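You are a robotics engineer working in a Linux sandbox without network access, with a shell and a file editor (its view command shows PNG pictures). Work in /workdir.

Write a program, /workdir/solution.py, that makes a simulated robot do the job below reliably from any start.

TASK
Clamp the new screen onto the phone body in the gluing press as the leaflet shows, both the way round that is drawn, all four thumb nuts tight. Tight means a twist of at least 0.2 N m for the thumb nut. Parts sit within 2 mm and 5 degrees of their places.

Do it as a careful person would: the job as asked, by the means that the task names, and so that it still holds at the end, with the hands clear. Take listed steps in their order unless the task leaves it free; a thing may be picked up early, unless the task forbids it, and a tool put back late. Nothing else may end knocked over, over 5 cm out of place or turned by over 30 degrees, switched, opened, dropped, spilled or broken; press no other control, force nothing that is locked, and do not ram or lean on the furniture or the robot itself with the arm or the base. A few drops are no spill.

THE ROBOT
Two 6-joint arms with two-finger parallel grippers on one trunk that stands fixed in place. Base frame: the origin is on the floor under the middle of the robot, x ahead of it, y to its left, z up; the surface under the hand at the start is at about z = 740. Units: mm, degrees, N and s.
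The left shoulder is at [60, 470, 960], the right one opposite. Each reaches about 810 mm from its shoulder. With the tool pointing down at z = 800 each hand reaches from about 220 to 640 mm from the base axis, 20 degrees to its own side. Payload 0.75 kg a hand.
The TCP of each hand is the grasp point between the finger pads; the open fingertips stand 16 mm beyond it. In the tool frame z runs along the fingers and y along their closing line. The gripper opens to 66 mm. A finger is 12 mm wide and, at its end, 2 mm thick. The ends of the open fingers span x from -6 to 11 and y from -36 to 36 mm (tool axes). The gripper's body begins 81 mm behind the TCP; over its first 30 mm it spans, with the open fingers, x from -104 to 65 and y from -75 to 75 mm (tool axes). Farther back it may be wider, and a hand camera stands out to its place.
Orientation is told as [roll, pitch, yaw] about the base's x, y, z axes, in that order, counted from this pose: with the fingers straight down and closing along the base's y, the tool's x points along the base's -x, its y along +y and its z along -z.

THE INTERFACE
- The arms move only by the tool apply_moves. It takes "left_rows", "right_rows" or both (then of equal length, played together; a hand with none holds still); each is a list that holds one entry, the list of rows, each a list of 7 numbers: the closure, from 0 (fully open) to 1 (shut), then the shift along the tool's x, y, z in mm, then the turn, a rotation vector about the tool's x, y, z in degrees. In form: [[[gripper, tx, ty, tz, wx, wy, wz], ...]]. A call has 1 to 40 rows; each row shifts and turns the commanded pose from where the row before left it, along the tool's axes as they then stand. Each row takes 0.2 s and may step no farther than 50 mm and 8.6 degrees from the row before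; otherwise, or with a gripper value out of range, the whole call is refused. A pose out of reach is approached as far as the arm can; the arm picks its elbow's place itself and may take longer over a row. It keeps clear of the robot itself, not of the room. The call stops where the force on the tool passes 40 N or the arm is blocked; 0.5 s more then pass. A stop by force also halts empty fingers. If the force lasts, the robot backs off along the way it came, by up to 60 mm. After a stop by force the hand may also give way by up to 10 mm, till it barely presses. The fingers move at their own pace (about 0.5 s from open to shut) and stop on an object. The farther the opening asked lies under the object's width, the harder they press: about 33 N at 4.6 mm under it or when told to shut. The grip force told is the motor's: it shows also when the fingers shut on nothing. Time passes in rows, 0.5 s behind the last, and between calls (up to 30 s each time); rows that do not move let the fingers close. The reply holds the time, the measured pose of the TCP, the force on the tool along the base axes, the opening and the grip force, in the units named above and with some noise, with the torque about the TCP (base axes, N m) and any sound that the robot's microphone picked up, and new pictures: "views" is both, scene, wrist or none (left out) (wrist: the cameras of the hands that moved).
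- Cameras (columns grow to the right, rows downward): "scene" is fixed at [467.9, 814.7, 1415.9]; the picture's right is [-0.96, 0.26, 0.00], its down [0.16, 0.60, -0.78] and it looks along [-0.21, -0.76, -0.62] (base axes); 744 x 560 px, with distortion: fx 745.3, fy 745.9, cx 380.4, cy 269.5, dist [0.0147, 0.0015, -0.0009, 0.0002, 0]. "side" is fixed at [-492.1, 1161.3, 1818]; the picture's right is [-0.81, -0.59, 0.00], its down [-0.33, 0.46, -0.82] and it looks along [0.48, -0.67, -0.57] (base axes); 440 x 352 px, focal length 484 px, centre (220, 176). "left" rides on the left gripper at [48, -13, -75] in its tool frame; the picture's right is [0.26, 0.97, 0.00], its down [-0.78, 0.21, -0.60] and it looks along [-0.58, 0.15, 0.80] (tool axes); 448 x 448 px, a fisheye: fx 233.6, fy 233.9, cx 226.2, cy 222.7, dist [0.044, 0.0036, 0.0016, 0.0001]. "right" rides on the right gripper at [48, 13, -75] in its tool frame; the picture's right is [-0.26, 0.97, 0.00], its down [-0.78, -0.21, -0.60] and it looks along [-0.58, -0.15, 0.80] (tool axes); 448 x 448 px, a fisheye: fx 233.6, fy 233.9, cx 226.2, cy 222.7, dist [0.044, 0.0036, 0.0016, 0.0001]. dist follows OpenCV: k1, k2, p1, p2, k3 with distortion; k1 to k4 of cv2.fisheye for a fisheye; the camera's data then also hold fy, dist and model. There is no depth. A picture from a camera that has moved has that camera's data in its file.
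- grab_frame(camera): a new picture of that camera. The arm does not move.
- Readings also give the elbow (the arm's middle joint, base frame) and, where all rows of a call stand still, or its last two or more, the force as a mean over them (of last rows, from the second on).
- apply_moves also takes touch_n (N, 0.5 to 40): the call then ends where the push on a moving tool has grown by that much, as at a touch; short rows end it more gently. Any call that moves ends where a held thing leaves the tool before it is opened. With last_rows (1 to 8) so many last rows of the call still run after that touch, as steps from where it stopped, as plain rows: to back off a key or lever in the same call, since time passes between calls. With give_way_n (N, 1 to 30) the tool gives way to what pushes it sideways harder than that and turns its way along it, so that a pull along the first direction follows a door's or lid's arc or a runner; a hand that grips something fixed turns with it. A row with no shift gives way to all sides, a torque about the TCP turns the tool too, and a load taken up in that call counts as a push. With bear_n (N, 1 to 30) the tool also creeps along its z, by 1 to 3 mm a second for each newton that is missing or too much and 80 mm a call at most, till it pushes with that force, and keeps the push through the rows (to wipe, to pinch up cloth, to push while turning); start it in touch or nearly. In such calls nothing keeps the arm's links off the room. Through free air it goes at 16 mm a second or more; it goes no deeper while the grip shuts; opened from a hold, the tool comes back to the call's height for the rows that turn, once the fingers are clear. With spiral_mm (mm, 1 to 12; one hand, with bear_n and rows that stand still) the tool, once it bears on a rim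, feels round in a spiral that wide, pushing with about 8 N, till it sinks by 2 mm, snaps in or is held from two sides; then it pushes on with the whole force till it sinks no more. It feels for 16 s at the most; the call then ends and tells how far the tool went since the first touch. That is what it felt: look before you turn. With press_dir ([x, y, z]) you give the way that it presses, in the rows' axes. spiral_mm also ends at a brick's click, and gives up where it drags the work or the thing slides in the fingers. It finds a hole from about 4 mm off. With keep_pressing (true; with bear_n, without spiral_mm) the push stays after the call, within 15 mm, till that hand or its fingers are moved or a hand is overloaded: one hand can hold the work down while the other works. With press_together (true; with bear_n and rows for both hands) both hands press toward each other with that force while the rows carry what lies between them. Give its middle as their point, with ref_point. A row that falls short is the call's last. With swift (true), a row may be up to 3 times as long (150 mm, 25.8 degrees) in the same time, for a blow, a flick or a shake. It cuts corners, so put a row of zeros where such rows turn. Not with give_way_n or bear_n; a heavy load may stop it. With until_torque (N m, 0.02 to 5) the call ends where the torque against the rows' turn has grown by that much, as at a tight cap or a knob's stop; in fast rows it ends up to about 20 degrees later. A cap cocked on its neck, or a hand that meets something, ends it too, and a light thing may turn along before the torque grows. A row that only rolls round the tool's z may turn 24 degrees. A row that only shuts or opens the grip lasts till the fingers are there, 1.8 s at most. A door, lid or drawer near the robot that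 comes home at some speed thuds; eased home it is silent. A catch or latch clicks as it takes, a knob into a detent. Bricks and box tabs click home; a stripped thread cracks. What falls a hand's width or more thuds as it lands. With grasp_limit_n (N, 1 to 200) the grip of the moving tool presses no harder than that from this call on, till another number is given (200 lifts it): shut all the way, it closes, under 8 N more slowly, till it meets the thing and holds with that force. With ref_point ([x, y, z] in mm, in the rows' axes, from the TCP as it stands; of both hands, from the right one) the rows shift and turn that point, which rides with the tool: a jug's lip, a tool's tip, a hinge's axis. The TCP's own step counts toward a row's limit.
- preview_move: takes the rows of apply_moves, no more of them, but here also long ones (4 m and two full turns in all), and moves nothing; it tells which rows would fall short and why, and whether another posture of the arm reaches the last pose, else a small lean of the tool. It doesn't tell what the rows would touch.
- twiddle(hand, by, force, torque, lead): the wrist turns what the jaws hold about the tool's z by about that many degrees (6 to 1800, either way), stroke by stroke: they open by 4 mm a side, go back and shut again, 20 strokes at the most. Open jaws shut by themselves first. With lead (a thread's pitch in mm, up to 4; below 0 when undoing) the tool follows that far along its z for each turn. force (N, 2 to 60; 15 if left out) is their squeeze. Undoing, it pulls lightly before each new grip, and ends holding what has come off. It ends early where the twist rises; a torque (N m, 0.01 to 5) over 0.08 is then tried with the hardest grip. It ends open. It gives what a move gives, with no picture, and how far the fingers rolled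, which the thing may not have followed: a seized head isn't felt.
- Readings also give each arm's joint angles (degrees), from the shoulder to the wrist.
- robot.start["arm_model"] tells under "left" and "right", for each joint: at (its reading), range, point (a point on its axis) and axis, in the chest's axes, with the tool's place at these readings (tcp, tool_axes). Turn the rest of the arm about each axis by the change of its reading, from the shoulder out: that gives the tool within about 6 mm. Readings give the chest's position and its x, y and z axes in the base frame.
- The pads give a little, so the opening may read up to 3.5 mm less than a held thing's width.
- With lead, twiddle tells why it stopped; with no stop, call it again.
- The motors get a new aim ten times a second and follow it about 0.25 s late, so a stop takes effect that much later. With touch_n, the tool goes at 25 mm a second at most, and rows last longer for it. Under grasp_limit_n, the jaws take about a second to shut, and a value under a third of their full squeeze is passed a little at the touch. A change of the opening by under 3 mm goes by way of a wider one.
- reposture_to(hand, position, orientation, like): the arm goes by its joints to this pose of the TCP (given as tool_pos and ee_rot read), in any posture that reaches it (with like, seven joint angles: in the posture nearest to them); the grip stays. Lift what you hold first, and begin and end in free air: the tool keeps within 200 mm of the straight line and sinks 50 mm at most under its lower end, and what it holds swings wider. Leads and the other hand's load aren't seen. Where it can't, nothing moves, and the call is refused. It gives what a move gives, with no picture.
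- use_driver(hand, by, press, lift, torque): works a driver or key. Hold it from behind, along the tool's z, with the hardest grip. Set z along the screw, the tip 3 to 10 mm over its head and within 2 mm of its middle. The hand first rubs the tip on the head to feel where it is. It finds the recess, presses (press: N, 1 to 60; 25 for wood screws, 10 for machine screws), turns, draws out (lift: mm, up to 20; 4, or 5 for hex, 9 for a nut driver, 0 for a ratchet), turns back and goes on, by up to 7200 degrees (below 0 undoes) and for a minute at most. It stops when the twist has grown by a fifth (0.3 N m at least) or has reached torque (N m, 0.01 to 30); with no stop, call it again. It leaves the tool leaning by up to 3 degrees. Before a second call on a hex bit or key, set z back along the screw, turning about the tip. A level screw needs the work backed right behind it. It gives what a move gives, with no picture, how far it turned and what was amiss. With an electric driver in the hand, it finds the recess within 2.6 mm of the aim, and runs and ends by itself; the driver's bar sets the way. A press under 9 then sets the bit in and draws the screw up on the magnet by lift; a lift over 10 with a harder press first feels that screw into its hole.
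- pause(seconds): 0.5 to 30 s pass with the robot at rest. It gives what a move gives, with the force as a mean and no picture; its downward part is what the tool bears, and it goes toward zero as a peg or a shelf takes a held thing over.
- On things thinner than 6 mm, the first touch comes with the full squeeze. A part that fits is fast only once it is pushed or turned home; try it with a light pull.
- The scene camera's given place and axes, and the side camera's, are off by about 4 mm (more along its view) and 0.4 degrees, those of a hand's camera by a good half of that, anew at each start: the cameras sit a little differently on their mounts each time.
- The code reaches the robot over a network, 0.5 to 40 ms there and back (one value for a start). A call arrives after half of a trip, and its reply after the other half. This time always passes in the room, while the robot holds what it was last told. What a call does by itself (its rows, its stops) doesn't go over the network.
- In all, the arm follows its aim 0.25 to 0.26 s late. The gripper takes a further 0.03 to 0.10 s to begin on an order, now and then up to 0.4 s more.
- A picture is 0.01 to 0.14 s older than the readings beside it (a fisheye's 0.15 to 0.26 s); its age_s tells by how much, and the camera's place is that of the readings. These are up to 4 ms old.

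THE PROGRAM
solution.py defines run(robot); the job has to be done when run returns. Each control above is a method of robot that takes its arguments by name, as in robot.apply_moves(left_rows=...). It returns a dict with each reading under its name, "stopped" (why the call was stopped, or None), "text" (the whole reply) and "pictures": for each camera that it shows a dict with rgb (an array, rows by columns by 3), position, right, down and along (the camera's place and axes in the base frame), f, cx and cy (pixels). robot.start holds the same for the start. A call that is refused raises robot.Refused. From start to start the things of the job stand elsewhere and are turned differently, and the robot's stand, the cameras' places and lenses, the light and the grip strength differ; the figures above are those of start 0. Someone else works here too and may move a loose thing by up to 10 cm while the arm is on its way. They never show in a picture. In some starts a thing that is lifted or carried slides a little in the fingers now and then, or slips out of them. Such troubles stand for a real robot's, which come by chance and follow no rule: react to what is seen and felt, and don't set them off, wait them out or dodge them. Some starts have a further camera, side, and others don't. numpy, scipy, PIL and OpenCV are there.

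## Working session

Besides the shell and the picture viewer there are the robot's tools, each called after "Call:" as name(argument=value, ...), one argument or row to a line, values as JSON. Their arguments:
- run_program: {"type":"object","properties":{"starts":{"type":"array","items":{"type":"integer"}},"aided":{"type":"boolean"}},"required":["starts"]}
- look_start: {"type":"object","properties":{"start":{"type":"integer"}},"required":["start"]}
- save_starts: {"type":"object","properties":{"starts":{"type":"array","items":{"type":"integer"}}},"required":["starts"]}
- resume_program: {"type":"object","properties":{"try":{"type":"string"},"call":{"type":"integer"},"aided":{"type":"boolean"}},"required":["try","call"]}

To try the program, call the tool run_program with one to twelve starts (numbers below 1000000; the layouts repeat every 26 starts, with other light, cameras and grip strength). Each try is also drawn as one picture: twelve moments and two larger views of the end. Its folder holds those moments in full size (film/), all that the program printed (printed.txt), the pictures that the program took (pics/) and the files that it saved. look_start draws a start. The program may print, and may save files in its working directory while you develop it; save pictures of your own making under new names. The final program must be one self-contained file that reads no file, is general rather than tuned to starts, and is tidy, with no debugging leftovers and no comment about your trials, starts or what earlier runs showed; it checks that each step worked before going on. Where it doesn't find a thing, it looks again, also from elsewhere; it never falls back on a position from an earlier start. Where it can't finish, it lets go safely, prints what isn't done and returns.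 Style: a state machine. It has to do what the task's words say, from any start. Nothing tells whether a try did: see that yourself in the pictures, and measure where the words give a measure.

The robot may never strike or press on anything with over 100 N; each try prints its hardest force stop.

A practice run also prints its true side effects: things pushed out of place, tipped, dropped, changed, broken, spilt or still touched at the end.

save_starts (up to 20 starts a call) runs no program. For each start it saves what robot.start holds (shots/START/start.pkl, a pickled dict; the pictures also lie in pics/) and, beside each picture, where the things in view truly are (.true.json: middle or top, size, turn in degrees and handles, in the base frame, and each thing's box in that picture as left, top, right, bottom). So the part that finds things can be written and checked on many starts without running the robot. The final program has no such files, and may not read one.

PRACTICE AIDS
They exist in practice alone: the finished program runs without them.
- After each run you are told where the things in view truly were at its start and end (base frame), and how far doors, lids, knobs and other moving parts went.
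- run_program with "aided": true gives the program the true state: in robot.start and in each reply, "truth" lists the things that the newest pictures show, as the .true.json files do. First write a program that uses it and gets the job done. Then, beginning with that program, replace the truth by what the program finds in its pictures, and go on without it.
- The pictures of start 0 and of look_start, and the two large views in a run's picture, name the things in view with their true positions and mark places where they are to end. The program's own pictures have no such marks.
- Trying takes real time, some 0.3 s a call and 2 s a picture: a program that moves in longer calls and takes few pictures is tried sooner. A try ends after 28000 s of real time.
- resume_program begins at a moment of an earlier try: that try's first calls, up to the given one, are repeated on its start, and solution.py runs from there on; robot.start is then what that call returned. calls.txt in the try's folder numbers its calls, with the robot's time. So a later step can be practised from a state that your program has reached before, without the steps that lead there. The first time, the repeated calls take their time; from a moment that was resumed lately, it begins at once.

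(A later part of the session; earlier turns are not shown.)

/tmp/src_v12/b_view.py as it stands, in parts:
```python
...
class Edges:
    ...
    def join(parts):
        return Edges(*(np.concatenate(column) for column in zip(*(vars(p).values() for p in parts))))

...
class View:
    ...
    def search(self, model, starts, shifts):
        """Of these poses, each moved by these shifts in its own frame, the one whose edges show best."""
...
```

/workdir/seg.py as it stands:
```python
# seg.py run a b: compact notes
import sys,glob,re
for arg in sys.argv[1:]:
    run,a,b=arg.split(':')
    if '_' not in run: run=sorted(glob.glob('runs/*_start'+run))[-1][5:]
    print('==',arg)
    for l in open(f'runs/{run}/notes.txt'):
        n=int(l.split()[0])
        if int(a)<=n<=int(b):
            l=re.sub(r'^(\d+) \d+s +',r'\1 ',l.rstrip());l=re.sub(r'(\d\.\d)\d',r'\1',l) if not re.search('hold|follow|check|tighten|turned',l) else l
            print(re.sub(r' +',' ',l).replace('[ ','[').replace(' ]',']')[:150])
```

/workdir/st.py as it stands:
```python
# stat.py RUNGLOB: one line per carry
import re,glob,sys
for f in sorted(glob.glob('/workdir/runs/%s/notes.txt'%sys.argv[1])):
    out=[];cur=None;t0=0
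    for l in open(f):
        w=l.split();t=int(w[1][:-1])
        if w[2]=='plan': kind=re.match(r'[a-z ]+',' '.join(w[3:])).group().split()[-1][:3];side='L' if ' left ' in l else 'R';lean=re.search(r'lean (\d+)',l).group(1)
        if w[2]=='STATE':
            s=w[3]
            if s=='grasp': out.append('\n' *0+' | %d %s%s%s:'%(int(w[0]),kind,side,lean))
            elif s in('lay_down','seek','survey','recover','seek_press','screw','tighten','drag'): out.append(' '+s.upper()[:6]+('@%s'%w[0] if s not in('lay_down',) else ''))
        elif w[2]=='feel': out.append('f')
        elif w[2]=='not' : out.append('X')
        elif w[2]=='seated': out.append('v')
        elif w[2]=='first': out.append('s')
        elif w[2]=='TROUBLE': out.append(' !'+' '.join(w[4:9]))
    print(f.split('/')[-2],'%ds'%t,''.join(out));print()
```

Call:
run_program(
  starts=[153,154,155,158,159,160,161,163,164,165,170,174],
)

```text
start 153: the program ran to its end; ended at 1463 s after 986 calls; force stops 0; side effects: none; picture: runs/030_start153/film.png
truly, at the start (base frame, mm): press base middle [493.0, 121.0, 767.0], turned -98.0 degrees; corner block middle [304.0, -60.0, 753.0], turned -7.0 degrees; nylon washer middle [331.0, -112.0, 755.0], turned -90.0 degrees; corner block middle [375.0, -57.0, 753.0], turned -95.0 degrees; nylon washer middle [397.0, -112.0, 755.0], turned -90.0 degrees; corner block middle [564.0, -63.0, 753.0], turned 140.0 degrees; nylon washer middle [463.0, -112.0, 755.0], turned -90.0 degrees; corner block middle [360.0, -206.0, 748.0], turned -125.0 degrees; nylon washer middle [529.0, -112.0, 755.0], turned -90.0 degrees; silicone pad middle [358.0, 375.0, 755.0], turned 0.0 degrees; silicone pad middle [512.0, 375.0, 755.0],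 turned 0.0 degrees; phone body middle [512.0, 285.0, 757.0], turned -180.0 degrees; new screen middle [358.0, 285.0, 754.0], turned -180.0 degrees; pressure plate middle [339.0, 113.0, 756.0], turned -89.0 degrees; thumb nut middle [454.0, -205.0, 747.0], turned -8.0 degrees; thumb nut middle [587.0, -123.0, 747.0], turned -82.0 degrees
truly, at the end (base frame, mm): press base middle [485.0, 122.0, 767.0], turned -99.0 degrees; corner block middle [522.0, 179.0, 762.0], turned -10.0 degrees; nylon washer middle [465.0, 218.0, 785.0], turned -83.0 degrees; corner block middle [504.0, 57.0, 762.0], turned -99.0 degrees; nylon washer middle [532.0, 208.0, 785.0], turned 0.0 degrees; corner block middle [448.0, 65.0, 762.0], turned 172.0 degrees; nylon washer middle [438.0, 37.0, 785.0], turned -63.0 degrees; corner block middle [467.0, 188.0, 762.0], turned 81.0 degrees; nylon washer middle [505.0, 26.0, 785.0], turned -59.0 degrees; silicone pad middle [485.0, 123.0, 772.0], turned -99.0 degrees; silicone pad middle [485.0, 123.0, 756.0], turned -98.0 degrees; phone body middle [485.0, 122.0, 763.0], turned -98.0 degrees; new screen middle [485.0, 122.0, 768.0], turned -98.0 degrees; pressure plate middle [485.0, 122.0, 791.0], turned -99.0 degrees; thumb nut middle [465.0, 218.0, 794.0], turned -148.0 degrees; thumb nut middle [505.0, 26.0, 794.0], turned -24.0 degrees
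cpu 60 s

start 154: the program ran to its end; ended at 1491 s after 975 calls; force stops 0; side effects: none; picture: runs/030_start154/film.png
truly, at the start (base frame, mm): press base middle [431.0, 117.0, 767.0], turned -90.0 degrees; corner block middle [269.0, -52.0, 753.0], turned 66.0 degrees; nylon washer middle [285.0, -119.0, 755.0], turned -90.0 degrees; corner block middle [272.0, -167.0, 753.0], turned 89.0 degrees; nylon washer middle [351.0, -120.0, 755.0], turned -90.0 degrees; corner block middle [346.0, -72.0, 753.0], turned 85.0 degrees; nylon washer middle [417.0, -120.0, 755.0], turned -90.0 degrees; corner block middle [459.0, -80.0, 753.0], turned -168.0 degrees; nylon washer middle [483.0, -120.0, 755.0], turned -90.0 degrees; silicone pad middle [305.0, 368.0, 755.0], turned 4.0 degrees; silicone pad middle [459.0, 379.0, 755.0], turned 4.0 degrees; phone body middle [465.0, 290.0, 757.0], turned -176.0 degrees; new screen middle [311.0, 279.0, 754.0], turned -176.0 degrees; pressure plate middle [270.0, 92.0, 756.0], turned -88.0 degrees; thumb nut middle [333.0, -188.0, 750.0], turned 153.0 degrees; thumb nut middle [659.0, -161.0, 747.0], turned 78.0 degrees
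truly, at the end (base frame, mm): press base middle [425.0, 118.0, 767.0], turned -90.0 degrees; corner block middle [454.0, 56.0, 762.0], turned -90.0 degrees; nylon washer middle [459.0, 210.0, 785.0], turned -53.0 degrees; corner block middle [397.0, 180.0, 762.0], turned 90.0 degrees; nylon washer middle [390.0, 26.0, 785.0], turned -84.0 degrees; corner block middle [453.0, 181.0, 762.0], turned 0.0 degrees; nylon washer middle [391.0, 210.0, 785.0], turned -70.0 degrees; corner block middle [397.0, 56.0, 762.0], turned -179.0 degrees; nylon washer middle [459.0, 26.0, 785.0], turned -58.0 degrees; silicone pad middle [426.0, 118.0, 772.0], turned -90.0 degrees; silicone pad middle [425.0, 119.0, 756.0], turned -89.0 degrees; phone body middle [425.0, 119.0, 763.0], turned -90.0 degrees; new screen middle [424.0, 119.0, 768.0], turned -90.0 degrees; pressure plate middle [425.0, 119.0, 791.0], turned -90.0 degrees; thumb nut middle [391.0, 26.0, 794.0], turned 26.0 degrees; thumb nut middle [391.0, 210.0, 794.0], turned 61.0 degrees
17 55s TROUBLE the left arm was stopped: out of reach
cpu 74 s

start 155: the program ran to its end; ended at 1481 s after 984 calls; force stops 0; side effects: none; picture: runs/030_start155/film.png
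truly, at the start (base frame, mm): press base middle [478.0, 25.0, 767.0], turned -87.0 degrees; corner block middle [324.0, -299.0, 748.0], turned -109.0 degrees; nylon washer middle [324.0, -209.0, 755.0], turned -87.0 degrees; corner block middle [370.0, -137.0, 753.0], turned -25.0 degrees; nylon washer middle [390.0, -206.0, 755.0], turned -87.0 degrees; corner block middle [454.0, -142.0, 753.0], turned 93.0 degrees; nylon washer middle [455.0, -202.0, 755.0], turned -87.0 degrees; corner block middle [552.0, -137.0, 753.0], turned 116.0 degrees; nylon washer middle [521.0, -199.0, 755.0], turned -87.0 degrees; silicone pad middle [358.0, 275.0, 755.0], turned 0.0 degrees; silicone pad middle [512.0, 275.0, 755.0], turned 0.0 degrees; phone body middle [512.0, 185.0, 757.0], turned -180.0 degrees; new screen middle [358.0, 185.0, 754.0], turned -180.0 degrees; pressure plate middle [339.0, 25.0, 756.0], turned -83.0 degrees; thumb nut middle [514.0, -273.0, 747.0], turned 34.0 degrees; thumb nut middle [390.0, -307.0, 747.0], turned 92.0 degrees
truly, at the end (base frame, mm): press base middle [473.0, 24.0, 767.0], turned -88.0 degrees; corner block middle [499.0, 88.0, 762.0], turned 2.0 degrees; nylon washer middle [435.0, 115.0, 785.0], turned -23.0 degrees; corner block middle [504.0, -37.0, 762.0], turned -88.0 degrees; nylon washer middle [442.0, -69.0, 785.0], turned -66.0 degrees; corner block middle [447.0, -39.0, 762.0], turned -178.0 degrees; nylon washer middle [510.0, -66.0, 785.0], turned -53.0 degrees; corner block middle [442.0, 86.0, 762.0], turned 92.0 degrees; nylon washer middle [503.0, 117.0, 785.0], turned -31.0 degrees; silicone pad middle [474.0, 24.0, 772.0], turned 92.0 degrees; silicone pad middle [473.0, 24.0, 756.0], turned -87.0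 degrees; phone body middle [472.0, 24.0, 763.0], turned -88.0 degrees; new screen middle [472.0, 25.0, 768.0], turned -88.0 degrees; pressure plate middle [472.0, 24.0, 791.0], turned -88.0 degrees; thumb nut middle [435.0, 115.0, 794.0], turned -102.0 degrees; thumb nut middle [442.0, -69.0, 794.0], turned -82.0 degrees
175 267s TROUBLE the left arm was stopped: stopped in row 4 (left hand): the held thing left the tool; the commanded pose is now the measured one
231 353s TROUBLE the left arm was stopped: stopped in row 4 (left hand): the held thing left the tool; the commanded pose is now the measured one
cpu 70 s

start 158: the program ran to its end; ended at 1525 s after 1046 calls; force stops 0; side effects: none; picture: runs/030_start158/film.png
truly, at the start (base frame, mm): press base middle [490.0, 118.0, 767.0], turned -97.0 degrees; corner block middle [292.0, -166.0, 753.0], turned -11.0 degrees; nylon washer middle [331.0, -112.0, 755.0], turned -90.0 degrees; corner block middle [421.0, -52.0, 753.0], turned 173.0 degrees; nylon washer middle [397.0, -112.0, 755.0], turned -90.0 degrees; corner block middle [362.0, -32.0, 753.0], turned -9.0 degrees; nylon washer middle [463.0, -112.0, 755.0], turned -90.0 degrees; corner block middle [557.0, -31.0, 753.0], turned -16.0 degrees; nylon washer middle [529.0, -112.0, 755.0], turned -90.0 degrees; silicone pad middle [338.0, 379.0, 755.0], turned 1.0 degrees; silicone pad middle [492.0, 381.0, 755.0], turned 1.0 degrees; phone body middle [493.0, 291.0, 757.0], turned -179.0 degrees; new screen middle [339.0, 289.0, 754.0], turned -179.0 degrees; pressure plate middle [333.0, 123.0, 756.0], turned -87.0 degrees; thumb nut middle [446.0, -154.0, 752.0], turned 13.0 degrees; thumb nut middle [498.0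, -207.0, 747.0], turned -95.0 degrees
truly, at the end (base frame, mm): press base middle [482.0, 120.0, 767.0], turned -96.0 degrees; corner block middle [460.0, 185.0, 762.0], turned 84.0 degrees; nylon washer middle [437.0, 32.0, 785.0], turned -92.0 degrees; corner block middle [447.0, 61.0, 762.0], turned 174.0 degrees; corner block middle [503.0, 55.0, 762.0], turned -95.0 degrees; corner block middle [516.0, 179.0, 762.0], turned -6.0 degrees; nylon washer middle [505.0, 24.0, 785.0], turned -64.0 degrees; silicone pad middle [481.0, 119.0, 772.0], turned -97.0 degrees; silicone pad middle [481.0, 120.0, 756.0], turned -96.0 degrees; phone body middle [481.0, 119.0, 763.0], turned -96.0 degrees; new screen middle [481.0, 121.0, 768.0], turned -96.0 degrees; pressure plate middle [481.0, 121.0, 791.0], turned -96.0 degrees; thumb nut middle [525.0, 207.0, 794.0], turned -147.0 degrees; thumb nut middle [438.0, 32.0, 794.0], turned -17.0 degrees; thumb nut middle [458.0, 215.0, 794.0], turned -25.0 degrees; thumb nut middle [506.0, 24.0, 794.0], turned 48.0 degrees
349 489s TROUBLE the fingers missed the washer
cpu 60 s

start 159: the program ran to its end; ended at 1414 s after 896 calls; force stops 0; side effects: none; picture: runs/030_start159/film.png
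truly, at the start (base frame, mm): press base middle [465.0, 23.0, 767.0], turned -87.0 degrees; corner block middle [286.0, -277.0, 753.0], turned 137.0 degrees; nylon washer middle [281.0, -212.0, 755.0], turned -90.0 degrees; corner block middle [441.0, -302.0, 748.0], turned -27.0 degrees; nylon washer middle [347.0, -212.0, 755.0], turned -90.0 degrees; corner block middle [360.0, -300.0, 748.0], turned 57.0 degrees; nylon washer middle [413.0, -212.0, 755.0], turned -90.0 degrees; corner block middle [426.0, -127.0, 753.0], turned -29.0 degrees; nylon washer middle [479.0, -212.0, 755.0], turned -90.0 degrees; silicone pad middle [308.0, 275.0, 755.0], turned 0.0 degrees; silicone pad middle [462.0, 275.0, 755.0], turned 0.0 degrees; phone body middle [462.0, 185.0, 757.0], turned -180.0 degrees; new screen middle [308.0, 185.0, 754.0], turned -180.0 degrees; pressure plate middle [267.0, 12.0, 756.0], turned -88.0 degrees; thumb nut middle [617.0, -313.0, 747.0], turned -114.0 degrees; thumb nut middle [552.0, -287.0, 747.0], turned 148.0 degrees
truly, at the end (base frame, mm): press base middle [456.0, 23.0, 767.0], turned -87.0 degrees; corner block middle [425.0, 84.0, 762.0], turned 92.0 degrees; nylon washer middle [419.0, 113.0, 785.0], turned -81.0 degrees; corner block middle [482.0, 86.0, 762.0], turned 3.0 degrees; nylon washer middle [487.0, 116.0, 785.0], turned -51.0 degrees; corner block middle [431.0, -41.0, 762.0], turned -178.0 degrees; nylon washer middle [426.0, -70.0, 785.0], turned -68.0 degrees; corner block middle [487.0, -39.0, 762.0], turned -87.0 degrees; nylon washer middle [494.0, -68.0, 785.0], turned -63.0 degrees; silicone pad middle [457.0, 23.0, 772.0], turned 92.0 degrees; silicone pad middle [456.0, 23.0, 756.0], turned -88.0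 degrees; phone body middle [457.0, 22.0, 763.0], turned -88.0 degrees; new screen middle [456.0, 23.0, 768.0], turned -88.0 degrees; pressure plate middle [456.0, 23.0, 791.0], turned -88.0 degrees; thumb nut middle [418.0, 113.0, 794.0], turned -6.0 degrees; thumb nut middle [494.0, -68.0, 794.0], turned -86.0 degrees
cpu 70 s

start 160: the program ran to its end; ended at 1618 s after 1078 calls; force stops 0; side effects: none; picture: runs/030_start160/film.png
truly, at the start (base frame, mm): press base middle [500.0, 18.0, 767.0], turned -72.0 degrees; corner block middle [309.0, -254.0, 753.0], turned 26.0 degrees; nylon washer middle [331.0, -212.0, 755.0], turned -90.0 degrees; corner block middle [451.0, -153.0, 753.0], turned 160.0 degrees; nylon washer middle [397.0, -212.0, 755.0], turned -90.0 degrees; corner block middle [618.0, -307.0, 748.0], turned -62.0 degrees; nylon washer middle [463.0, -212.0, 755.0], turned -90.0 degrees; corner block middle [631.0, -247.0, 748.0], turned 178.0 degrees; nylon washer middle [529.0, -212.0, 755.0], turned -90.0 degrees; silicone pad middle [358.0, 275.0, 755.0], turned 0.0 degrees; silicone pad middle [512.0, 275.0, 755.0], turned 0.0 degrees; phone body middle [512.0, 185.0, 757.0], turned -180.0 degrees; new screen middle [358.0, 185.0, 754.0], turned -180.0 degrees; pressure plate middle [334.0, 31.0, 756.0], turned -92.0 degrees; thumb nut middle [379.0, -257.0, 752.0], turned 90.0 degrees; thumb nut middle [474.0, -291.0, 747.0], turned -58.0 degrees
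truly, at the end (base frame, mm): press base middle [495.0, 17.0, 767.0], turned -73.0 degrees; corner block middle [504.0, 85.0, 762.0], turned 18.0 degrees; nylon washer middle [436.0, 95.0, 785.0], turned -22.0 degrees; corner block middle [487.0, -51.0, 762.0], turned -163.0 degrees; corner block middle [541.0, -34.0, 762.0], turned -73.0 degrees; corner block middle [450.0, 68.0, 762.0], turned 107.0 degrees; silicone pad middle [495.0, 17.0, 772.0], turned 107.0 degrees; silicone pad middle [496.0, 17.0, 756.0], turned -73.0 degrees; phone body middle [495.0, 17.0, 763.0], turned -73.0 degrees; new screen middle [496.0, 17.0, 768.0], turned -73.0 degrees; pressure plate middle [496.0, 17.0, 791.0], turned -73.0 degrees; thumb nut middle [490.0, -81.0, 794.0], turned -147.0 degrees; thumb nut middle [501.0, 115.0, 794.0], turned 171.0 degrees; thumb nut middle [555.0, -61.0, 794.0], turned 71.0 degrees; thumb nut middle [436.0, 95.0, 794.0], turned -49.0 degrees; loudspeaker middle [319.0, 545.0, 755.0], turned -87.0 degrees
804 1213s TROUBLE the fingers missed the thumb nut
cpu 63 s

start 161: the program ran to its end; ended at 1770 s after 1193 calls; force stops 0; side effects: none; picture: runs/030_start161/film.png
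truly, at the start (base frame, mm): press base middle [523.0, 61.0, 767.0], turned -88.0 degrees; corner block middle [367.0, -205.0, 753.0], turned -93.0 degrees; nylon washer middle [331.0, -162.0, 755.0], turned -90.0 degrees; corner block middle [383.0, -93.0, 753.0], turned 20.0 degrees; nylon washer middle [397.0, -162.0, 755.0], turned -90.0 degrees; corner block middle [618.0, -222.0, 748.0], turned -100.0 degrees; nylon washer middle [463.0, -162.0, 755.0], turned -90.0 degrees; corner block middle [530.0, -99.0, 753.0], turned 180.0 degrees; nylon washer middle [529.0, -162.0, 755.0], turned -90.0 degrees; silicone pad middle [341.0, 315.0, 755.0], turned 3.0 degrees; silicone pad middle [495.0, 323.0, 755.0], turned 3.0 degrees; phone body middle [500.0, 233.0, 757.0], turned -177.0 degrees; new screen middle [346.0, 225.0, 754.0], turned -177.0 degrees; pressure plate middle [372.0, 61.0, 756.0], turned -99.0 degrees; thumb nut middle [303.0, -233.0, 747.0], turned -168.0 degrees; thumb nut middle [669.0, -214.0, 747.0], turned 42.0 degrees
truly, at the end (base frame, mm): press base middle [513.0, 62.0, 767.0], turned -88.0 degrees; corner block middle [488.0, -1.0, 762.0], turned -178.0 degrees; nylon washer middle [543.0, 155.0, 785.0], turned -51.0 degrees; corner block middle [539.0, 126.0, 762.0], turned 2.0 degrees; nylon washer middle [475.0, 153.0, 785.0], turned -32.0 degrees; corner block middle [544.0, 1.0, 762.0], turned -88.0 degrees; nylon washer middle [483.0, -32.0, 785.0], turned -53.0 degrees; corner block middle [482.0, 123.0, 762.0], turned 93.0 degrees; nylon washer middle [551.0, -28.0, 785.0], turned -85.0 degrees; silicone pad middle [513.0, 62.0, 772.0], turned 92.0 degrees; silicone pad middle [512.0, 63.0, 756.0], turned -87.0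 degrees; phone body middle [514.0, 62.0, 763.0], turned -87.0 degrees; new screen middle [514.0, 62.0, 768.0], turned -88.0 degrees; pressure plate middle [513.0, 61.0, 791.0], turned 92.0 degrees; thumb nut middle [543.0, 156.0, 794.0], turned 44.0 degrees; thumb nut middle [551.0, -28.0, 794.0], turned 103.0 degrees
cpu 69 s

start 163: the program ran to its end; ended at 3088 s after 2622 calls; force stops 0; side effects: none; picture: runs/030_start163/film.png
truly, at the start (base frame, mm): press base middle [508.0, 125.0, 767.0], turned -84.0 degrees; corner block middle [478.0, -210.0, 748.0], turned -171.0 degrees; nylon washer middle [331.0, -112.0, 755.0], turned -90.0 degrees; corner block middle [338.0, -46.0, 753.0], turned -27.0 degrees; nylon washer middle [397.0, -112.0, 755.0], turned -90.0 degrees; corner block middle [575.0, -144.0, 752.0], turned -4.0 degrees; nylon washer middle [463.0, -112.0, 755.0], turned -90.0 degrees; corner block middle [654.0, -217.0, 748.0], turned -37.0 degrees; nylon washer middle [529.0, -112.0, 755.0], turned -90.0 degrees; silicone pad middle [339.0, 377.0, 755.0], turned 2.0 degrees; silicone pad middle [493.0, 382.0, 755.0], turned 2.0 degrees; phone body middle [496.0, 292.0, 757.0], turned -178.0 degrees; new screen middle [342.0, 287.0, 754.0], turned -178.0 degrees; pressure plate middle [351.0, 98.0, 756.0], turned -92.0 degrees; thumb nut middle [407.0, -70.0, 752.0], turned 30.0 degrees; thumb nut middle [316.0, -201.0, 747.0], turned -135.0 degrees
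truly, at the end (base frame, mm): press base middle [520.0, 107.0, 767.0], turned -78.0 degrees; corner block middle [480.0, 162.0, 762.0], turned 103.0 degrees; nylon washer middle [534.0, 204.0, 785.0], turned -44.0 degrees; corner block middle [561.0, 52.0, 762.0], turned -77.0 degrees; nylon washer middle [572.0, 25.0, 785.0], turned -65.0 degrees; corner block middle [534.0, 174.0, 762.0], turned 13.0 degrees; nylon washer middle [468.0, 190.0, 785.0], turned 17.0 degrees; corner block middle [506.0, 40.0, 762.0], turned -169.0 degrees; nylon washer middle [506.0, 10.0, 785.0], turned -58.0 degrees; silicone pad middle [520.0, 108.0, 772.0], turned -78.0 degrees; silicone pad middle [520.0, 106.0, 756.0], turned -78.0 degrees; phone body middle [521.0, 106.0, 763.0], turned -78.0 degrees; new screen middle [520.0, 108.0, 768.0], turned -78.0 degrees; pressure plate middle [519.0, 108.0, 791.0], turned -78.0 degrees; thumb nut middle [573.0, 24.0, 794.0], turned 93.0 degrees; thumb nut middle [467.0, 190.0, 794.0], turned 96.0 degrees
224 407s TROUBLE the left arm was stopped: stopped in row 8 (left hand): the held thing left the tool; the commanded pose is now the measured one
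1037 1614s TROUBLE the left arm was stopped: stopped in row 1 (left hand): the held thing left the tool; the commanded pose is now the measured one
1444 1997s TROUBLE the left arm was stopped: stopped in row 1 (left hand): the held thing left the tool; the commanded pose is now the measured one
1467 2023s TROUBLE the fingers missed the thumb nut
1518 2067s TROUBLE the left arm was stopped: stopped in row 1 (left hand): the held thing left the tool; the commanded pose is now the measured one
1574 2119s TROUBLE the left arm was stopped: stopped in row 1 (left hand): the held thing left the tool; the commanded pose is now the measured one
1639 2178s TROUBLE the left arm was stopped: stopped in row 1 (left hand): the held thing left the tool; the commanded pose is now the measured one
1747 2276s TROUBLE the left arm was stopped: stopped in row 1 (left hand): the held thing left the tool; the commanded pose is now the measured one
1858 2378s TROUBLE the left arm was stopped: stopped in row 1 (left hand): the held thing left the tool; the commanded pose is now the measured one
1910 2426s TROUBLE the left arm was stopped: stopped in row 1 (left hand): the held thing left the tool; the commanded pose is now the measured one
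1963 2474s TROUBLE the left arm was stopped: stopped in row 1 (left hand): the held thing left the tool; the commanded pose is now the measured one
2050 2551s TROUBLE the left arm was stopped: stopped in row 1 (left hand): the held thing left the tool; the commanded pose is now the measured one
2145 2634s TROUBLE the left arm was stopped: stopped in row 1 (left hand): the held thing left the tool; the commanded pose is now the measured one
2193 2677s TROUBLE the left arm was stopped: out of reach
2328 2814s TROUBLE the left arm was stopped: stopped in row 1 (left hand): the held thing left the tool; the commanded pose is now the measured one
2371 2854s TROUBLE the left arm was stopped: stopped in row 1 (left hand): the held thing left the tool; the commanded pose is now the measured one
2413 2892s TROUBLE the left arm was stopped: stopped in row 1 (left hand): the held thing left the tool; the commanded pose is now the measured one
2462 2938s TROUBLE the left arm was stopped: stopped in row 1 (left hand): the held thing left the tool; the commanded pose is now the measured one
cpu 118 s

start 164: the program ran to its end; ended at 1511 s after 1025 calls; force stops 0; side effects: none; picture: runs/030_start164/film.png
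truly, at the start (base frame, mm): press base middle [438.0, 117.0, 767.0], turned 92.0 degrees; corner block middle [367.0, -162.0, 753.0], turned -70.0 degrees; nylon washer middle [285.0, -101.0, 755.0], turned -93.0 degrees; corner block middle [619.0, -144.0, 748.0], turned 142.0 degrees; nylon washer middle [351.0, -104.0, 755.0], turned -93.0 degrees; corner block middle [391.0, -64.0, 753.0], turned -167.0 degrees; nylon washer middle [416.0, -107.0, 755.0], turned -93.0 degrees; corner block middle [496.0, -35.0, 753.0], turned -33.0 degrees; nylon washer middle [482.0, -110.0, 755.0], turned -93.0 degrees; silicone pad middle [296.0, 376.0, 755.0], turned -1.0 degrees; silicone pad middle [450.0, 373.0, 755.0], turned -1.0 degrees; phone body middle [449.0, 283.0, 757.0], turned 179.0 degrees; new screen middle [295.0, 286.0, 754.0], turned 179.0 degrees; pressure plate middle [303.0, 120.0, 756.0], turned -90.0 degrees; thumb nut middle [264.0, -204.0, 747.0], turned 13.0 degrees; thumb nut middle [437.0, -69.0, 752.0], turned -180.0 degrees
truly, at the end (base frame, mm): press base middle [431.0, 116.0, 767.0], turned 90.0 degrees; corner block middle [459.0, 54.0, 762.0], turned -91.0 degrees; nylon washer middle [464.0, 209.0, 785.0], turned -41.0 degrees; corner block middle [403.0, 53.0, 762.0], turned -179.0 degrees; nylon washer middle [396.0, 208.0, 785.0], turned 112.0 degrees; corner block middle [459.0, 179.0, 762.0], turned 0.0 degrees; nylon washer middle [397.0, 23.0, 785.0], turned -129.0 degrees; corner block middle [402.0, 178.0, 762.0], turned 90.0 degrees; nylon washer middle [465.0, 24.0, 785.0], turned 125.0 degrees; silicone pad middle [431.0, 117.0, 772.0], turned -90.0 degrees; silicone pad middle [431.0, 116.0, 756.0], turned -90.0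 degrees; phone body middle [430.0, 117.0, 763.0], turned 90.0 degrees; new screen middle [430.0, 116.0, 768.0], turned 90.0 degrees; pressure plate middle [431.0, 117.0, 791.0], turned -90.0 degrees; thumb nut middle [464.0, 208.0, 794.0], turned -155.0 degrees; thumb nut middle [466.0, 24.0, 794.0], turned -98.0 degrees
cpu 76 s

start 165: the program ran to its end; ended at 1502 s after 1000 calls; force stops 0; side effects: none; picture: runs/030_start165/film.png
truly, at the start (base frame, mm): press base middle [523.0, 175.0, 767.0], turned -94.0 degrees; corner block middle [309.0, -7.0, 753.0], turned 128.0 degrees; nylon washer middle [331.0, -62.0, 755.0], turned -90.0 degrees; corner block middle [382.0, -19.0, 753.0], turned 46.0 degrees; nylon washer middle [397.0, -62.0, 755.0], turned -90.0 degrees; corner block middle [464.0, -1.0, 753.0], turned 90.0 degrees; nylon washer middle [463.0, -62.0, 755.0], turned -90.0 degrees; corner block middle [541.0, 10.0, 753.0], turned -95.0 degrees; nylon washer middle [529.0, -62.0, 755.0], turned -90.0 degrees; silicone pad middle [356.0, 425.0, 755.0], turned 0.0 degrees; silicone pad middle [510.0, 426.0, 755.0], turned 0.0 degrees; phone body middle [511.0, 336.0, 757.0], turned -180.0 degrees; new screen middle [357.0, 335.0, 754.0], turned -180.0 degrees; pressure plate middle [348.0, 158.0, 756.0], turned -104.0 degrees; thumb nut middle [330.0, -147.0, 747.0], turned 67.0 degrees; thumb nut middle [504.0, -155.0, 747.0], turned -90.0 degrees
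truly, at the end (base frame, mm): press base middle [517.0, 176.0, 767.0], turned -93.0 degrees; corner block middle [542.0, 113.0, 762.0], turned -93.0 degrees; nylon washer middle [487.0, 269.0, 785.0], turned -15.0 degrees; corner block middle [548.0, 237.0, 762.0], turned -2.0 degrees; nylon washer middle [555.0, 266.0, 785.0], turned -39.0 degrees; corner block middle [491.0, 240.0, 762.0], turned 87.0 degrees; nylon washer middle [546.0, 83.0, 785.0], turned -54.0 degrees; corner block middle [485.0, 116.0, 762.0], turned 177.0 degrees; silicone pad middle [518.0, 177.0, 772.0], turned -92.0 degrees; silicone pad middle [516.0, 176.0, 756.0], turned -93.0 degrees; phone body middle [516.0, 176.0, 763.0], turned -93.0 degrees; new screen middle [516.0, 176.0, 768.0], turned -93.0 degrees; pressure plate middle [517.0, 175.0, 791.0], turned -93.0 degrees; thumb nut middle [546.0, 83.0, 794.0], turned 147.0 degrees; thumb nut middle [555.0, 266.0, 794.0], turned 168.0 degrees; thumb nut middle [487.0, 270.0, 794.0], turned 80.0 degrees
cpu 63 s

start 170: the program ran to its end; ended at 1853 s after 1239 calls; force stops 0; side effects: none; picture: runs/030_start170/film.png
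truly, at the start (base frame, mm): press base middle [566.0, 7.0, 767.0], turned -88.0 degrees; corner block middle [403.0, -133.0, 753.0], turned -55.0 degrees; nylon washer middle [381.0, -212.0, 755.0], turned -90.0 degrees; corner block middle [685.0, -308.0, 748.0], turned 19.0 degrees; nylon washer middle [447.0, -212.0, 755.0], turned -90.0 degrees; corner block middle [507.0, -259.0, 753.0], turned -141.0 degrees; nylon washer middle [513.0, -212.0, 755.0], turned -90.0 degrees; corner block middle [581.0, -148.0, 753.0], turned -180.0 degrees; nylon washer middle [579.0, -212.0, 755.0], turned -90.0 degrees; silicone pad middle [395.0, 277.0, 755.0], turned 1.0 degrees; silicone pad middle [549.0, 279.0, 755.0], turned 1.0 degrees; phone body middle [550.0, 189.0, 757.0], turned -179.0 degrees; new screen middle [396.0, 187.0, 754.0], turned -179.0 degrees; pressure plate middle [424.0, 32.0, 756.0], turned -91.0 degrees; thumb nut middle [454.0, -138.0, 752.0], turned 163.0 degrees; thumb nut middle [415.0, -290.0, 747.0], turned 139.0 degrees
truly, at the end (base frame, mm): press base middle [543.0, 7.0, 767.0], turned -89.0 degrees; corner block middle [570.0, 70.0, 762.0], turned 1.0 degrees; nylon washer middle [576.0, 100.0, 785.0], turned -10.0 degrees; corner block middle [514.0, 69.0, 762.0], turned 91.0 degrees; corner block middle [572.0, -54.0, 762.0], turned -90.0 degrees; nylon washer middle [511.0, -85.0, 785.0], turned -73.0 degrees; corner block middle [516.0, -55.0, 762.0], turned -178.0 degrees; nylon washer middle [578.0, -84.0, 785.0], turned -83.0 degrees; silicone pad middle [543.0, 7.0, 756.0], turned 91.0 degrees; silicone pad middle [543.0, 8.0, 772.0], turned -89.0 degrees; phone body middle [542.0, 8.0, 763.0], turned -89.0 degrees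; new screen middle [544.0, 7.0, 768.0], turned -89.0 degrees; pressure plate middle [543.0, 7.0, 791.0], turned -90.0 degrees; thumb nut middle [511.0, -85.0, 794.0], turned -129.0 degrees; thumb nut middle [576.0, 100.0, 794.0], turned -141.0 degrees; thumb nut middle [508.0, 99.0, 794.0], turned 135.0 degrees
105 181s TROUBLE the corner block is not where it was
cpu 70 s

start 174: the program ran to its end; ended at 1641 s after 1102 calls; force stops 1, the hardest at 40 N; side effects: none; picture: runs/030_start174/film.png
truly, at the start (base frame, mm): press base middle [488.0, 20.0, 767.0], turned -88.0 degrees; corner block middle [313.0, -169.0, 753.0], turned 58.0 degrees; nylon washer middle [331.0, -212.0, 755.0], turned -90.0 degrees; corner block middle [396.0, -151.0, 753.0], turned 0.0 degrees; nylon washer middle [397.0, -212.0, 755.0], turned -90.0 degrees; corner block middle [453.0, -132.0, 753.0], turned -136.0 degrees; nylon washer middle [463.0, -212.0, 755.0], turned -90.0 degrees; corner block middle [531.0, -148.0, 753.0], turned -180.0 degrees; nylon washer middle [529.0, -212.0, 755.0], turned -90.0 degrees; silicone pad middle [342.0, 275.0, 755.0], turned 3.0 degrees; silicone pad middle [496.0, 283.0, 755.0], turned 3.0 degrees; phone body middle [501.0, 193.0, 757.0], turned -177.0 degrees; new screen middle [347.0, 185.0, 754.0], turned -177.0 degrees; pressure plate middle [344.0, 22.0, 756.0], turned -99.0 degrees; thumb nut middle [379.0, -257.0, 752.0], turned 90.0 degrees; thumb nut middle [469.0, -265.0, 752.0], turned 71.0 degrees
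truly, at the end (base frame, mm): press base middle [478.0, 19.0, 767.0], turned -88.0 degrees; corner block middle [505.0, 82.0, 762.0], turned 2.0 degrees; nylon washer middle [509.0, 111.0, 785.0], turned -21.0 degrees; corner block middle [508.0, -43.0, 762.0], turned -88.0 degrees; nylon washer middle [446.0, -74.0, 785.0], turned -68.0 degrees; corner block middle [448.0, 80.0, 762.0], turned 89.0 degrees; nylon washer middle [442.0, 110.0, 785.0], turned -19.0 degrees; corner block middle [452.0, -44.0, 762.0], turned -179.0 degrees; nylon washer middle [514.0, -72.0, 785.0], turned -81.0 degrees; silicone pad middle [478.0, 18.0, 756.0], turned 92.0 degrees; silicone pad middle [479.0, 18.0, 772.0], turned 92.0 degrees; phone body middle [479.0, 18.0, 763.0], turned -88.0 degrees; new screen middle [478.0, 18.0, 768.0], turned -88.0 degrees; pressure plate middle [477.0, 18.0, 791.0], turned -88.0 degrees; thumb nut middle [447.0, -74.0, 794.0], turned -80.0 degrees; thumb nut middle [515.0, -72.0, 794.0], turned 150.0 degrees
217 330s TROUBLE the left arm was stopped: stopped in row 20 (left hand): the held thing left the tool; the commanded pose is now the measured one
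439 654s TROUBLE the left arm was stopped: stopped in row 2 (left hand): the held thing left the tool; the commanded pose is now the measured one
654 1015s TROUBLE the right arm was stopped: stopped in row 2 (right hand): the force on the tool passed its limit at 40 N (the readings are from after the stop); the commanded pose is now the measured one
735 1147s TROUBLE the left arm was stopped: stopped in row 20 (left hand): the held thing left the tool; the commanded pose is now the measured one
cpu 78 s
```

```bash
cd /workdir && cat > t146.py <<'E'
import glob,re,sys
for f in sorted(glob.glob('runs/%s/notes.txt'%sys.argv[1])):
    out=[];cur=None
    for l in open(f):
        if 'STATE' in l:
            if cur and cur['t']: out.append('%s%s%d:%.2f/%d%s'%(cur['nut'],cur['arm'],cur['lean'],cur['t'][-1],cur['a'],'!' if cur['bad'] else ''))
            cur=dict(t=[],bad=False,nut='',arm='',lean=0,a=0) if 'STATE tighten' in l else None
        elif cur is not None:
            m=re.search(r'stroke of (\d+) (\w+) lean (\d+) \[\s*(\S+)\s+(\S+)\s*\]',l)
            if m: cur.update(arm=m.group(2)[0].upper(),lean=int(m.group(3)),nut='abcd'[(float(m.group(4))<0)*2+(float(m.group(5))<0)])
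            m=re.search(r' tighten (\S+) (\S+)',l)
            if m: cur['t'].append(float(m.group(2)));cur['a']=float(m.group(1))
            if 'TROUBLE' in l: cur['bad']=True
    print(f[14:17],' '.join(out))
E
python t146.py '030_*'
```

```text
153 aL14:0.32/10 dL0:0.30/26 cL0:0.31/38 bL0:0.37/8 aL21:0.37/19 dL0:0.35/30 cL0:0.34/4 bL0:0.40/3
154 aL0:0.32/24 dL0:0.31/7 cL0:0.32/28 bL0:0.36/13 aL0:0.39/27 dL0:0.36/6 cL0:0.33/33 bL0:0.42/14
155 aR7:0.39/15 dL0:0.36/16 cL0:0.35/26 bR0:0.36/6 aR7:0.36/16 dL0:0.38/17 cL0:0.40/29 bR0:0.42/3
158 aL14:0.35/28 dL0:0.33/7 cL0:0.35/27 bL0:0.33/19 aL14:0.36/23 dL0:0.35/3 cL0:0.35/31 bL0:0.38/21
159 aR0:0.36/4 dL0:0.41/9 cL0:0.28/29 bR0:0.32/8 aR0:0.36/3 dL0:0.44/13 cL0:0.35/5 bR0:0.41/2
160 aR21:0.32/5 dL0:0.35/8 cL0:0.35/18 bR0:0.37/8 aR21:0.34/38 dL0:0.35/9 cL0:0.41/22 bR0:0.34/8
161 aR27:0.34/13 dL0:0.36/13 cL0:0.32/23 bR7:0.31/41 aR27:0.36/7 dL0:0.37/15 cL0:0.38/22 bR7:0.38/2
163 aL27:-0.19/85! dL0:0.29/20 cL0:0.37/46 bL14:0.32/24 aL27:0.01/80 dL0:0.37/18 cL0:0.36/5 bL14:0.38/6 aL27:-0.03/81 aL27:0.04/87 aL27:-0.12/77! aL27:-0.03/76! aL27:0.01/81! aL21:0.33/11 aL27:-0.11/73! aL27:-0.02/81 aL27:-0.30/79! aL27:-0.00/80 aL27:-0.06/77! aL27:-0.04/77! aL27:-0.01/69! aL27:0.18/74 aL27:0.03/71! aL27:0.18/73 aL33:-0.07/82! aL33:-0.01/86! aL33:0.09/89 aL33:-0.08/77! aL33:-0.06/75! aL33:-0.04/74! aL33:-0.04/77! aL27:0.29/59 aL33:-0.13/74 aL33:-0.05/72
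164 aL0:0.36/22 dL7:0.06/119 cL0:0.32/21 bL0:0.30/9 aL0:0.36/23 dL7:0.34/17 cL0:0.35/22 bL0:0.36/3 dL7:0.29/22
165 aL14:0.32/31 dL0:0.38/4 cL0:0.37/4 bL0:0.36/3 aL14:0.42/33 dL0:0.35/2 cL0:0.39/3 bL0:0.38/2
170 aR27:0.37/16 dL0:0.29/16 cL21:0.34/44 bR0:0.41/4 aR21:0.36/9 dL0:0.36/17 cL21:0.35/4 bR0:0.48/2
174 aR7:0.04/119 dL0:0.30/6 cL0:0.29/10 bR0:0.38/38 aR7:0.39/38 dL0:0.41/4 cL0:0.36/7 bR0:0.34/4 aR7:0.39/28
```

```bash
cd /workdir && python st.py 030_start163 | cut -c380-1500; python seg.py 163:985:1040 | grep -v "aim \|lower:" | cut -c1-100 | awk 'NR<16 || NR%2==0' | head -40
```

```text
| 457 wasL21:fffv | 506 nutR21:sv SCREW@524 | 609 nutL21:sXsv SCREW@642 | 802 nutR0: LAY_DO | 821 nutL0:sv SCREW@849 SEEK@894 | 898 nutR69: LAY_DO | 921 nutL0:sv SCREW@944 TIGHTE@990 !left arm was stopped: stopped RECOVE@1037 TIGHTE@1040 TIGHTE@1065 TIGHTE@1103 TIGHTE@1138 SCREW@1189 TIGHTE@1200 TIGHTE@1219 TIGHTE@1234 TIGHTE@1250 SCREW@1305 TIGHTE@1322 SCREW@1375 TIGHTE@1394 !left arm was stopped: stopped RECOVE@1444 TIGHTE@1447 !fingers missed the thumb nut RECOVE@1467 TIGHTE@1469 !left arm was stopped: stopped RECOVE@1518 TIGHTE@1521 !left arm was stopped: stopped RECOVE@1574 TIGHTE@1577 TIGHTE@1602 !left arm was stopped: stopped RECOVE@1639 TIGHTE@1642 SCREW@1688 TIGHTE@1702 !left arm was stopped: stopped RECOVE@1747 TIGHTE@1750 SCREW@1797 TIGHTE@1813 !left arm was stopped: stopped RECOVE@1858 TIGHTE@1861 !left arm was stopped: stopped RECOVE@1910 TIGHTE@1913 !left arm was stopped: stopped RECOVE@1963 TIGHTE@1966 TIGHTE@2012 !left arm was stopped: stopped RECOVE@2050 TIGHTE@2053 TIGHTE@2102 !left arm was stopped: stopped RECOVE@2145 TIGHTE@2148 !left arm was stopped: out RECOVE@2193 TIGHTE@2196 SCREW

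== 163:985:1040
985 follow press 0.51 86 [-0.45 0.03 0.03 0.18 -0.24 -0.18]
985 check thumb nut 0.77 57 [0.45 -0.01 1.44 -0.15 0.51 -0.]
985 back 1.4 [0.8 -1.1 2.2 -0.3 -0.4 -0.3]
986 grip 25.2 [1.9 -0.2 8.9]
987 stopped stopped in row 14 (left hand): the torque grew by the amount asked; the commanded pose i
987 snug -0.1 92.6
989 follow press 0.78 268 [0.06 0.27 0.34 0.07 0.14 0.1]
989 check thumb nut 0.88 65 [0.16 -0.23 0.02 0.06 -0.23 0.]
990 STATE choose
990 STATE tighten
990 stroke of 14 left lean 27 [92. 34.3]
991 follow press 0.77 161 [-0.61 0.79 -1.17 0.23 -0.47 -0.36]
991 check thumb nut 0.95 70 [0.35 0.31 -0.28 -0.62 0.52 -0.]
995 grip 24.6 [0.5 0.5 13.0]
996 tighten 0.0 0.15 [0.37 -1.08 0.16 -0.25 -0.29 1.7] -59.71 24.60
998 tighten 5.0 0.20 [0.39 -1.18 0.34 -0.12 -0.47 1.73] -56.18 24.60
1000 tighten 8.4 0.20 [0.44 -1.3 0.5 -0.23 -0.61 1.85] -53.54 24.90
1002 tighten 11.2 0.17 [0.42 -1.18 0.2 -0.14 -0.4 1.6] -50.56 24.90
1004 tighten 14.0 0.16 [0.48 -1.01 -0.23 -0.36 -0.19 1.6] -46.72 25.30
1006 tighten 17.5 0.20 [0.58 -1.13 -0.05 -0.53 -0.52 2.01] -42.58 25.40
1008 tighten 21.1 0.23 [0.46 -1.05 -0.11 0.1 -0.65 1.26] -37.50 25.50
1010 tighten 24.2 0.17 [0.48 -1.08 -0.03 0.11 -0.89 1.25] -33.92 25.40
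1012 tighten 27.4 0.07 [0.51 -0.97 -0.31 -0.08 -0.79 1.03] -29.23 25.20
1014 tighten 31.4 0.01 [0.5 -1.14 -0.18 -0.09 -1.28 0.46] -21.66 24.50
1016 tighten 36.7 0.13 [0.47 -1.33 -0.45 -0.35 -0.74 1.54] -13.38 24.10
1018 tighten 41.9 0.23 [0.44 -1.45 -0.13 -0.33 -1.23 1.89] -7.38 24.00
1020 tighten 45.0 0.09 [0.34 -1.38 -0.31 0.02 -1.06 1.08] -2.71 23.90
1022 tighten 48.6 0.16 [0.4 -1.28 -0.69 -0.27 -0.43 1.24] 5.54 24.00
1024 tighten 53.2 0.10 [0.34 -1.09 -1.18 -0. 0.21 0.71] 11.69 24.00
1026 tighten 57.2 0.09 [0.4 -0.92 -1.43 -0.3 0.33 1.26] 18.28 24.00
1028 tighten 62.0 0.11 [0.39 -1.09 -1.02 -0.54 -0.3 1.43] 24.64 24.40
1030 tighten 66.1 -0.08 [0.18 -0.66 -2.01 -0.39 0.19 -0.02] 34.52 22.50
1032 tighten 73.8 0.01 [0.01 -0.47 -2.57 -0.28 0.4 -0.27] 44.06 21.10
1034 tighten 80.5 0.11 [-0.07 -1.07 -1.17 -0.85 -1.2 0.96] 49.64 20.50
1036 tighten 85.7 -0.19 [-0.18 -0.81 -1.83 -0.81 -0.67 -0.15] 55.60 19.60
1037 TROUBLE the left arm was stopped: stopped in row 1 (left hand): the held thing left the tool; t
1040 STATE choose
1040 stroke of 44 left lean 0 [-92. -34.3]
```

```bash
cd /workdir && cat src/g_arm.py | sed -n 1,135p
```

```text
# ---------------------------------------------------------------- moving an arm

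def way(side, start, goal, n):
    """Poses that ease in and out along the straight way, or by the joints where the wrist would come near to flipping."""
    s = np.arange(1, n + 1) / n
    s = 0.3 * s + 0.7 * s * s * (3 - 2 * s)
    by_joints = joints(side, start) + np.outer(s, joints(side, goal) - joints(side, start))
    poses = []
    for part, q in zip(s, by_joints):
        T = pose(turn_onto(start[:3, 2], unit(start[:3, 2] * (1 - part) + goal[:3, 2] * part)) @ start[:3, :3],
                 start[:3, 3] * (1 - part) + goal[:3, 3] * part)
        T = within_reach(side, T, REACH + 5)
        poses.append(T @ pose(rz(q[5] - joints(side, T)[5])))
    return poses if joints(side, np.array(poses))[:, 4].min() > 10 * DEG else [forward(side, q)[0] for q in by_joints]


class Arm:
    """One arm.  Its joints sag and stick, so each command is led by what the joint has been seen to lag."""
    SAG = np.array([0.0, -1.1, -0.3, 0.0, -0.1, 0.0]) * DEG
    STICK = np.array([0.16, 0.75, 0.35, 0.08, 0.08, 0.08]) * DEG
    CAUTION = np.array([0.5, 0.0, 4.0, 0.3, 0.3, 0.05]) / DEG
    ENDS = np.array([174, 69.5, 177, 173, 125, 173]) * DEG
    SENSES = {"left": (-1, 1, 1, -1, 1, -1), "right": (1, 1, 1, 1, 1, 1)}   # how the robot counts each joint

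    def __init__(self, robot, side, world):
        self.robot, self.side, self.world = robot, side, world
        self.sag, self.stick = self.SAG, self.STICK.copy()
        self.closure = 0.0
        self.take(robot.start)
        self.command = self.set_out = self.read
        self.in_step = False

    @property
    def tool(self):
        return self.world.true(self.side, self.read)

    @property
    def twist(self):
        """The torque (N m) against a clockwise roll of the tool."""
        return -np.dot(self.reply[self.side + "_moment"], self.read[:3, 2])

    @property
    def burden(self):
        """The force (N) that holds the tool down."""
        return -self.reply[self.side + "_contact_force"][2]

    def take(self, reply):
        self.reply = reply
        self.read = read_pose(self.side, reply)
        self.opening = reply[self.side + "_opening"]
        self.world.travel(self.side, self.read)

    def get_in_step(self):
        """In free air, make the commanded pose and the posture known again."""
        if not self.in_step:
            rpy = Rotation.from_matrix(self.command[:3, :3] @ DOWN).as_euler("xyz", degrees=True)
            posture = np.insert(joints(self.side, self.command) * self.SENSES[self.side], 2, 0) / DEG
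            with contextlib.suppress(self.robot.Refused):
                self.take(self.robot.reposture_to(hand=self.side, position=self.command[:3, 3].tolist(),
                                                  orientation=rpy.tolist(), like=posture.tolist()))
                self.in_step = True

    def send(self, poses, look=False, **options):
        """Command these poses in turn; tells whether a torque, or the grip slipping under it, ended the move."""
        rows, last, scale = [], self.command, 3 if options.get("swift") else 1
        self.set_out = self.read
        for T in poses:
            step = motion_of(inv(last) @ T)
            n = int(max(np.linalg.norm(step[:3]) / 48, np.linalg.norm(step[3:]) / (8.4 * DEG)) / scale) + 1
            for k in range(1, n + 1):
                here = last @ motion(step * k / n)
                move = motion_of(inv(rows[-1][0] if rows else last) @ here)
                rows.append((here, [self.closure, *move[:3].tolist(), *(move[3:] / DEG).tolist()]))
            last = T
        for first in range(0, len(rows), 40):
            batch = rows[first:first + 40]
            views = "wrist" if look and first + 40 >= len(rows) else "none"
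            try:
                self.take(self.robot.apply_moves(**{self.side + "_rows": [[row for _, row in batch]]}, views=views, **options))
            except self.robot.Refused as refusal:
                raise Trouble(f"a move of the {self.side} arm was refused: {refusal}") from None
            self.command, stopped = batch[-1][0], self.reply["stopped"]
            if stopped or "out of reach" in self.reply["text"]:
                self.command, self.in_step = self.posed(joints(self.side, self.read) + self.sag), False
                note("   stopped", stopped or [l for l in self.reply["text"].split("\n") if "out of reach" in l])  # DEV
                if stopped and "until_torque" in options and ("torque grew" in stopped or "left the tool" in stopped):
                    return True
                raise Trouble(f"the {self.side} arm was stopped: {stopped or 'out of reach'}")
        return False

    def posed(self, q):
        """The command for these joint angles, kept short of their ends."""
        return forward(self.side, np.clip(q, -self.ENDS, self.ENDS))[0]

    def lag(self):
        return joints(self.side, self.command) - joints(self.side, self.read)

    def trace(self, poses, look=False, free=True, **options):
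        """Pass through these poses, one a row; free tells that they end out of touch."""
        side = self.side
        first, lead = joints(side, self.read), self.lag()
        anchor, heading, commands = first.copy(), np.zeros(6), []
        for T in poses:
            q = self.world.reading(side, T)
            moved = np.abs(q - anchor) > 0.15 * DEG
            heading[moved], anchor[moved] = np.sign(q - anchor)[moved], q[moved]
            lead = np.where(heading == 0, np.clip(lead, self.sag - self.stick, self.sag + self.stick),
                            self.sag + heading * self.stick)
            commands.append(self.posed(q + lead))
        ended = self.send(commands + commands[-1:] * look, look, **options)
        if free and self.in_step:
            off = self.lag() - self.sag
            slid = (np.abs(q - first) > 1.2 * DEG) & (heading == np.sign(q - first))
            error = off - np.where(slid, heading * self.stick, np.clip(off, -self.stick, self.stick))
            error = np.clip(error, -DEG, DEG)
            self.sag = np.clip(self.sag + 0.4 * error, self.SAG - 2 * DEG, self.SAG + 2 * DEG)
            self.stick[1] = np.clip(self.stick[1] + 0.25 * error[1] * heading[1] * slid[1], 0.5 * DEG, 1.1 * DEG)
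        return ended

    def move(self, *goals, speed=220.0, look=False, free=True):
        """Go by these poses at no more than speed (mm/s)."""
        start, poses = self.tool, []
        for goal in goals:
            swing = np.linalg.norm(turn_vector(start[:3, :3].T @ goal[:3, :3]))
            swing = max(swing, *np.abs(joints(self.side, goal) - joints(self.side, start))[3:])
            n = int(1.35 * max(np.linalg.norm(goal[:3, 3] - start[:3, 3]) / (0.2 * speed), swing / (8 * DEG))) + 1
            poses += way(self.side, start, goal, n)
            start = goal
        self.trace(poses, look, free)

    def rise(self, height, **options):
        self.move(within_reach(self.side, shifted(self.tool, height * UP), REACH + 3), speed=80, **options)
```

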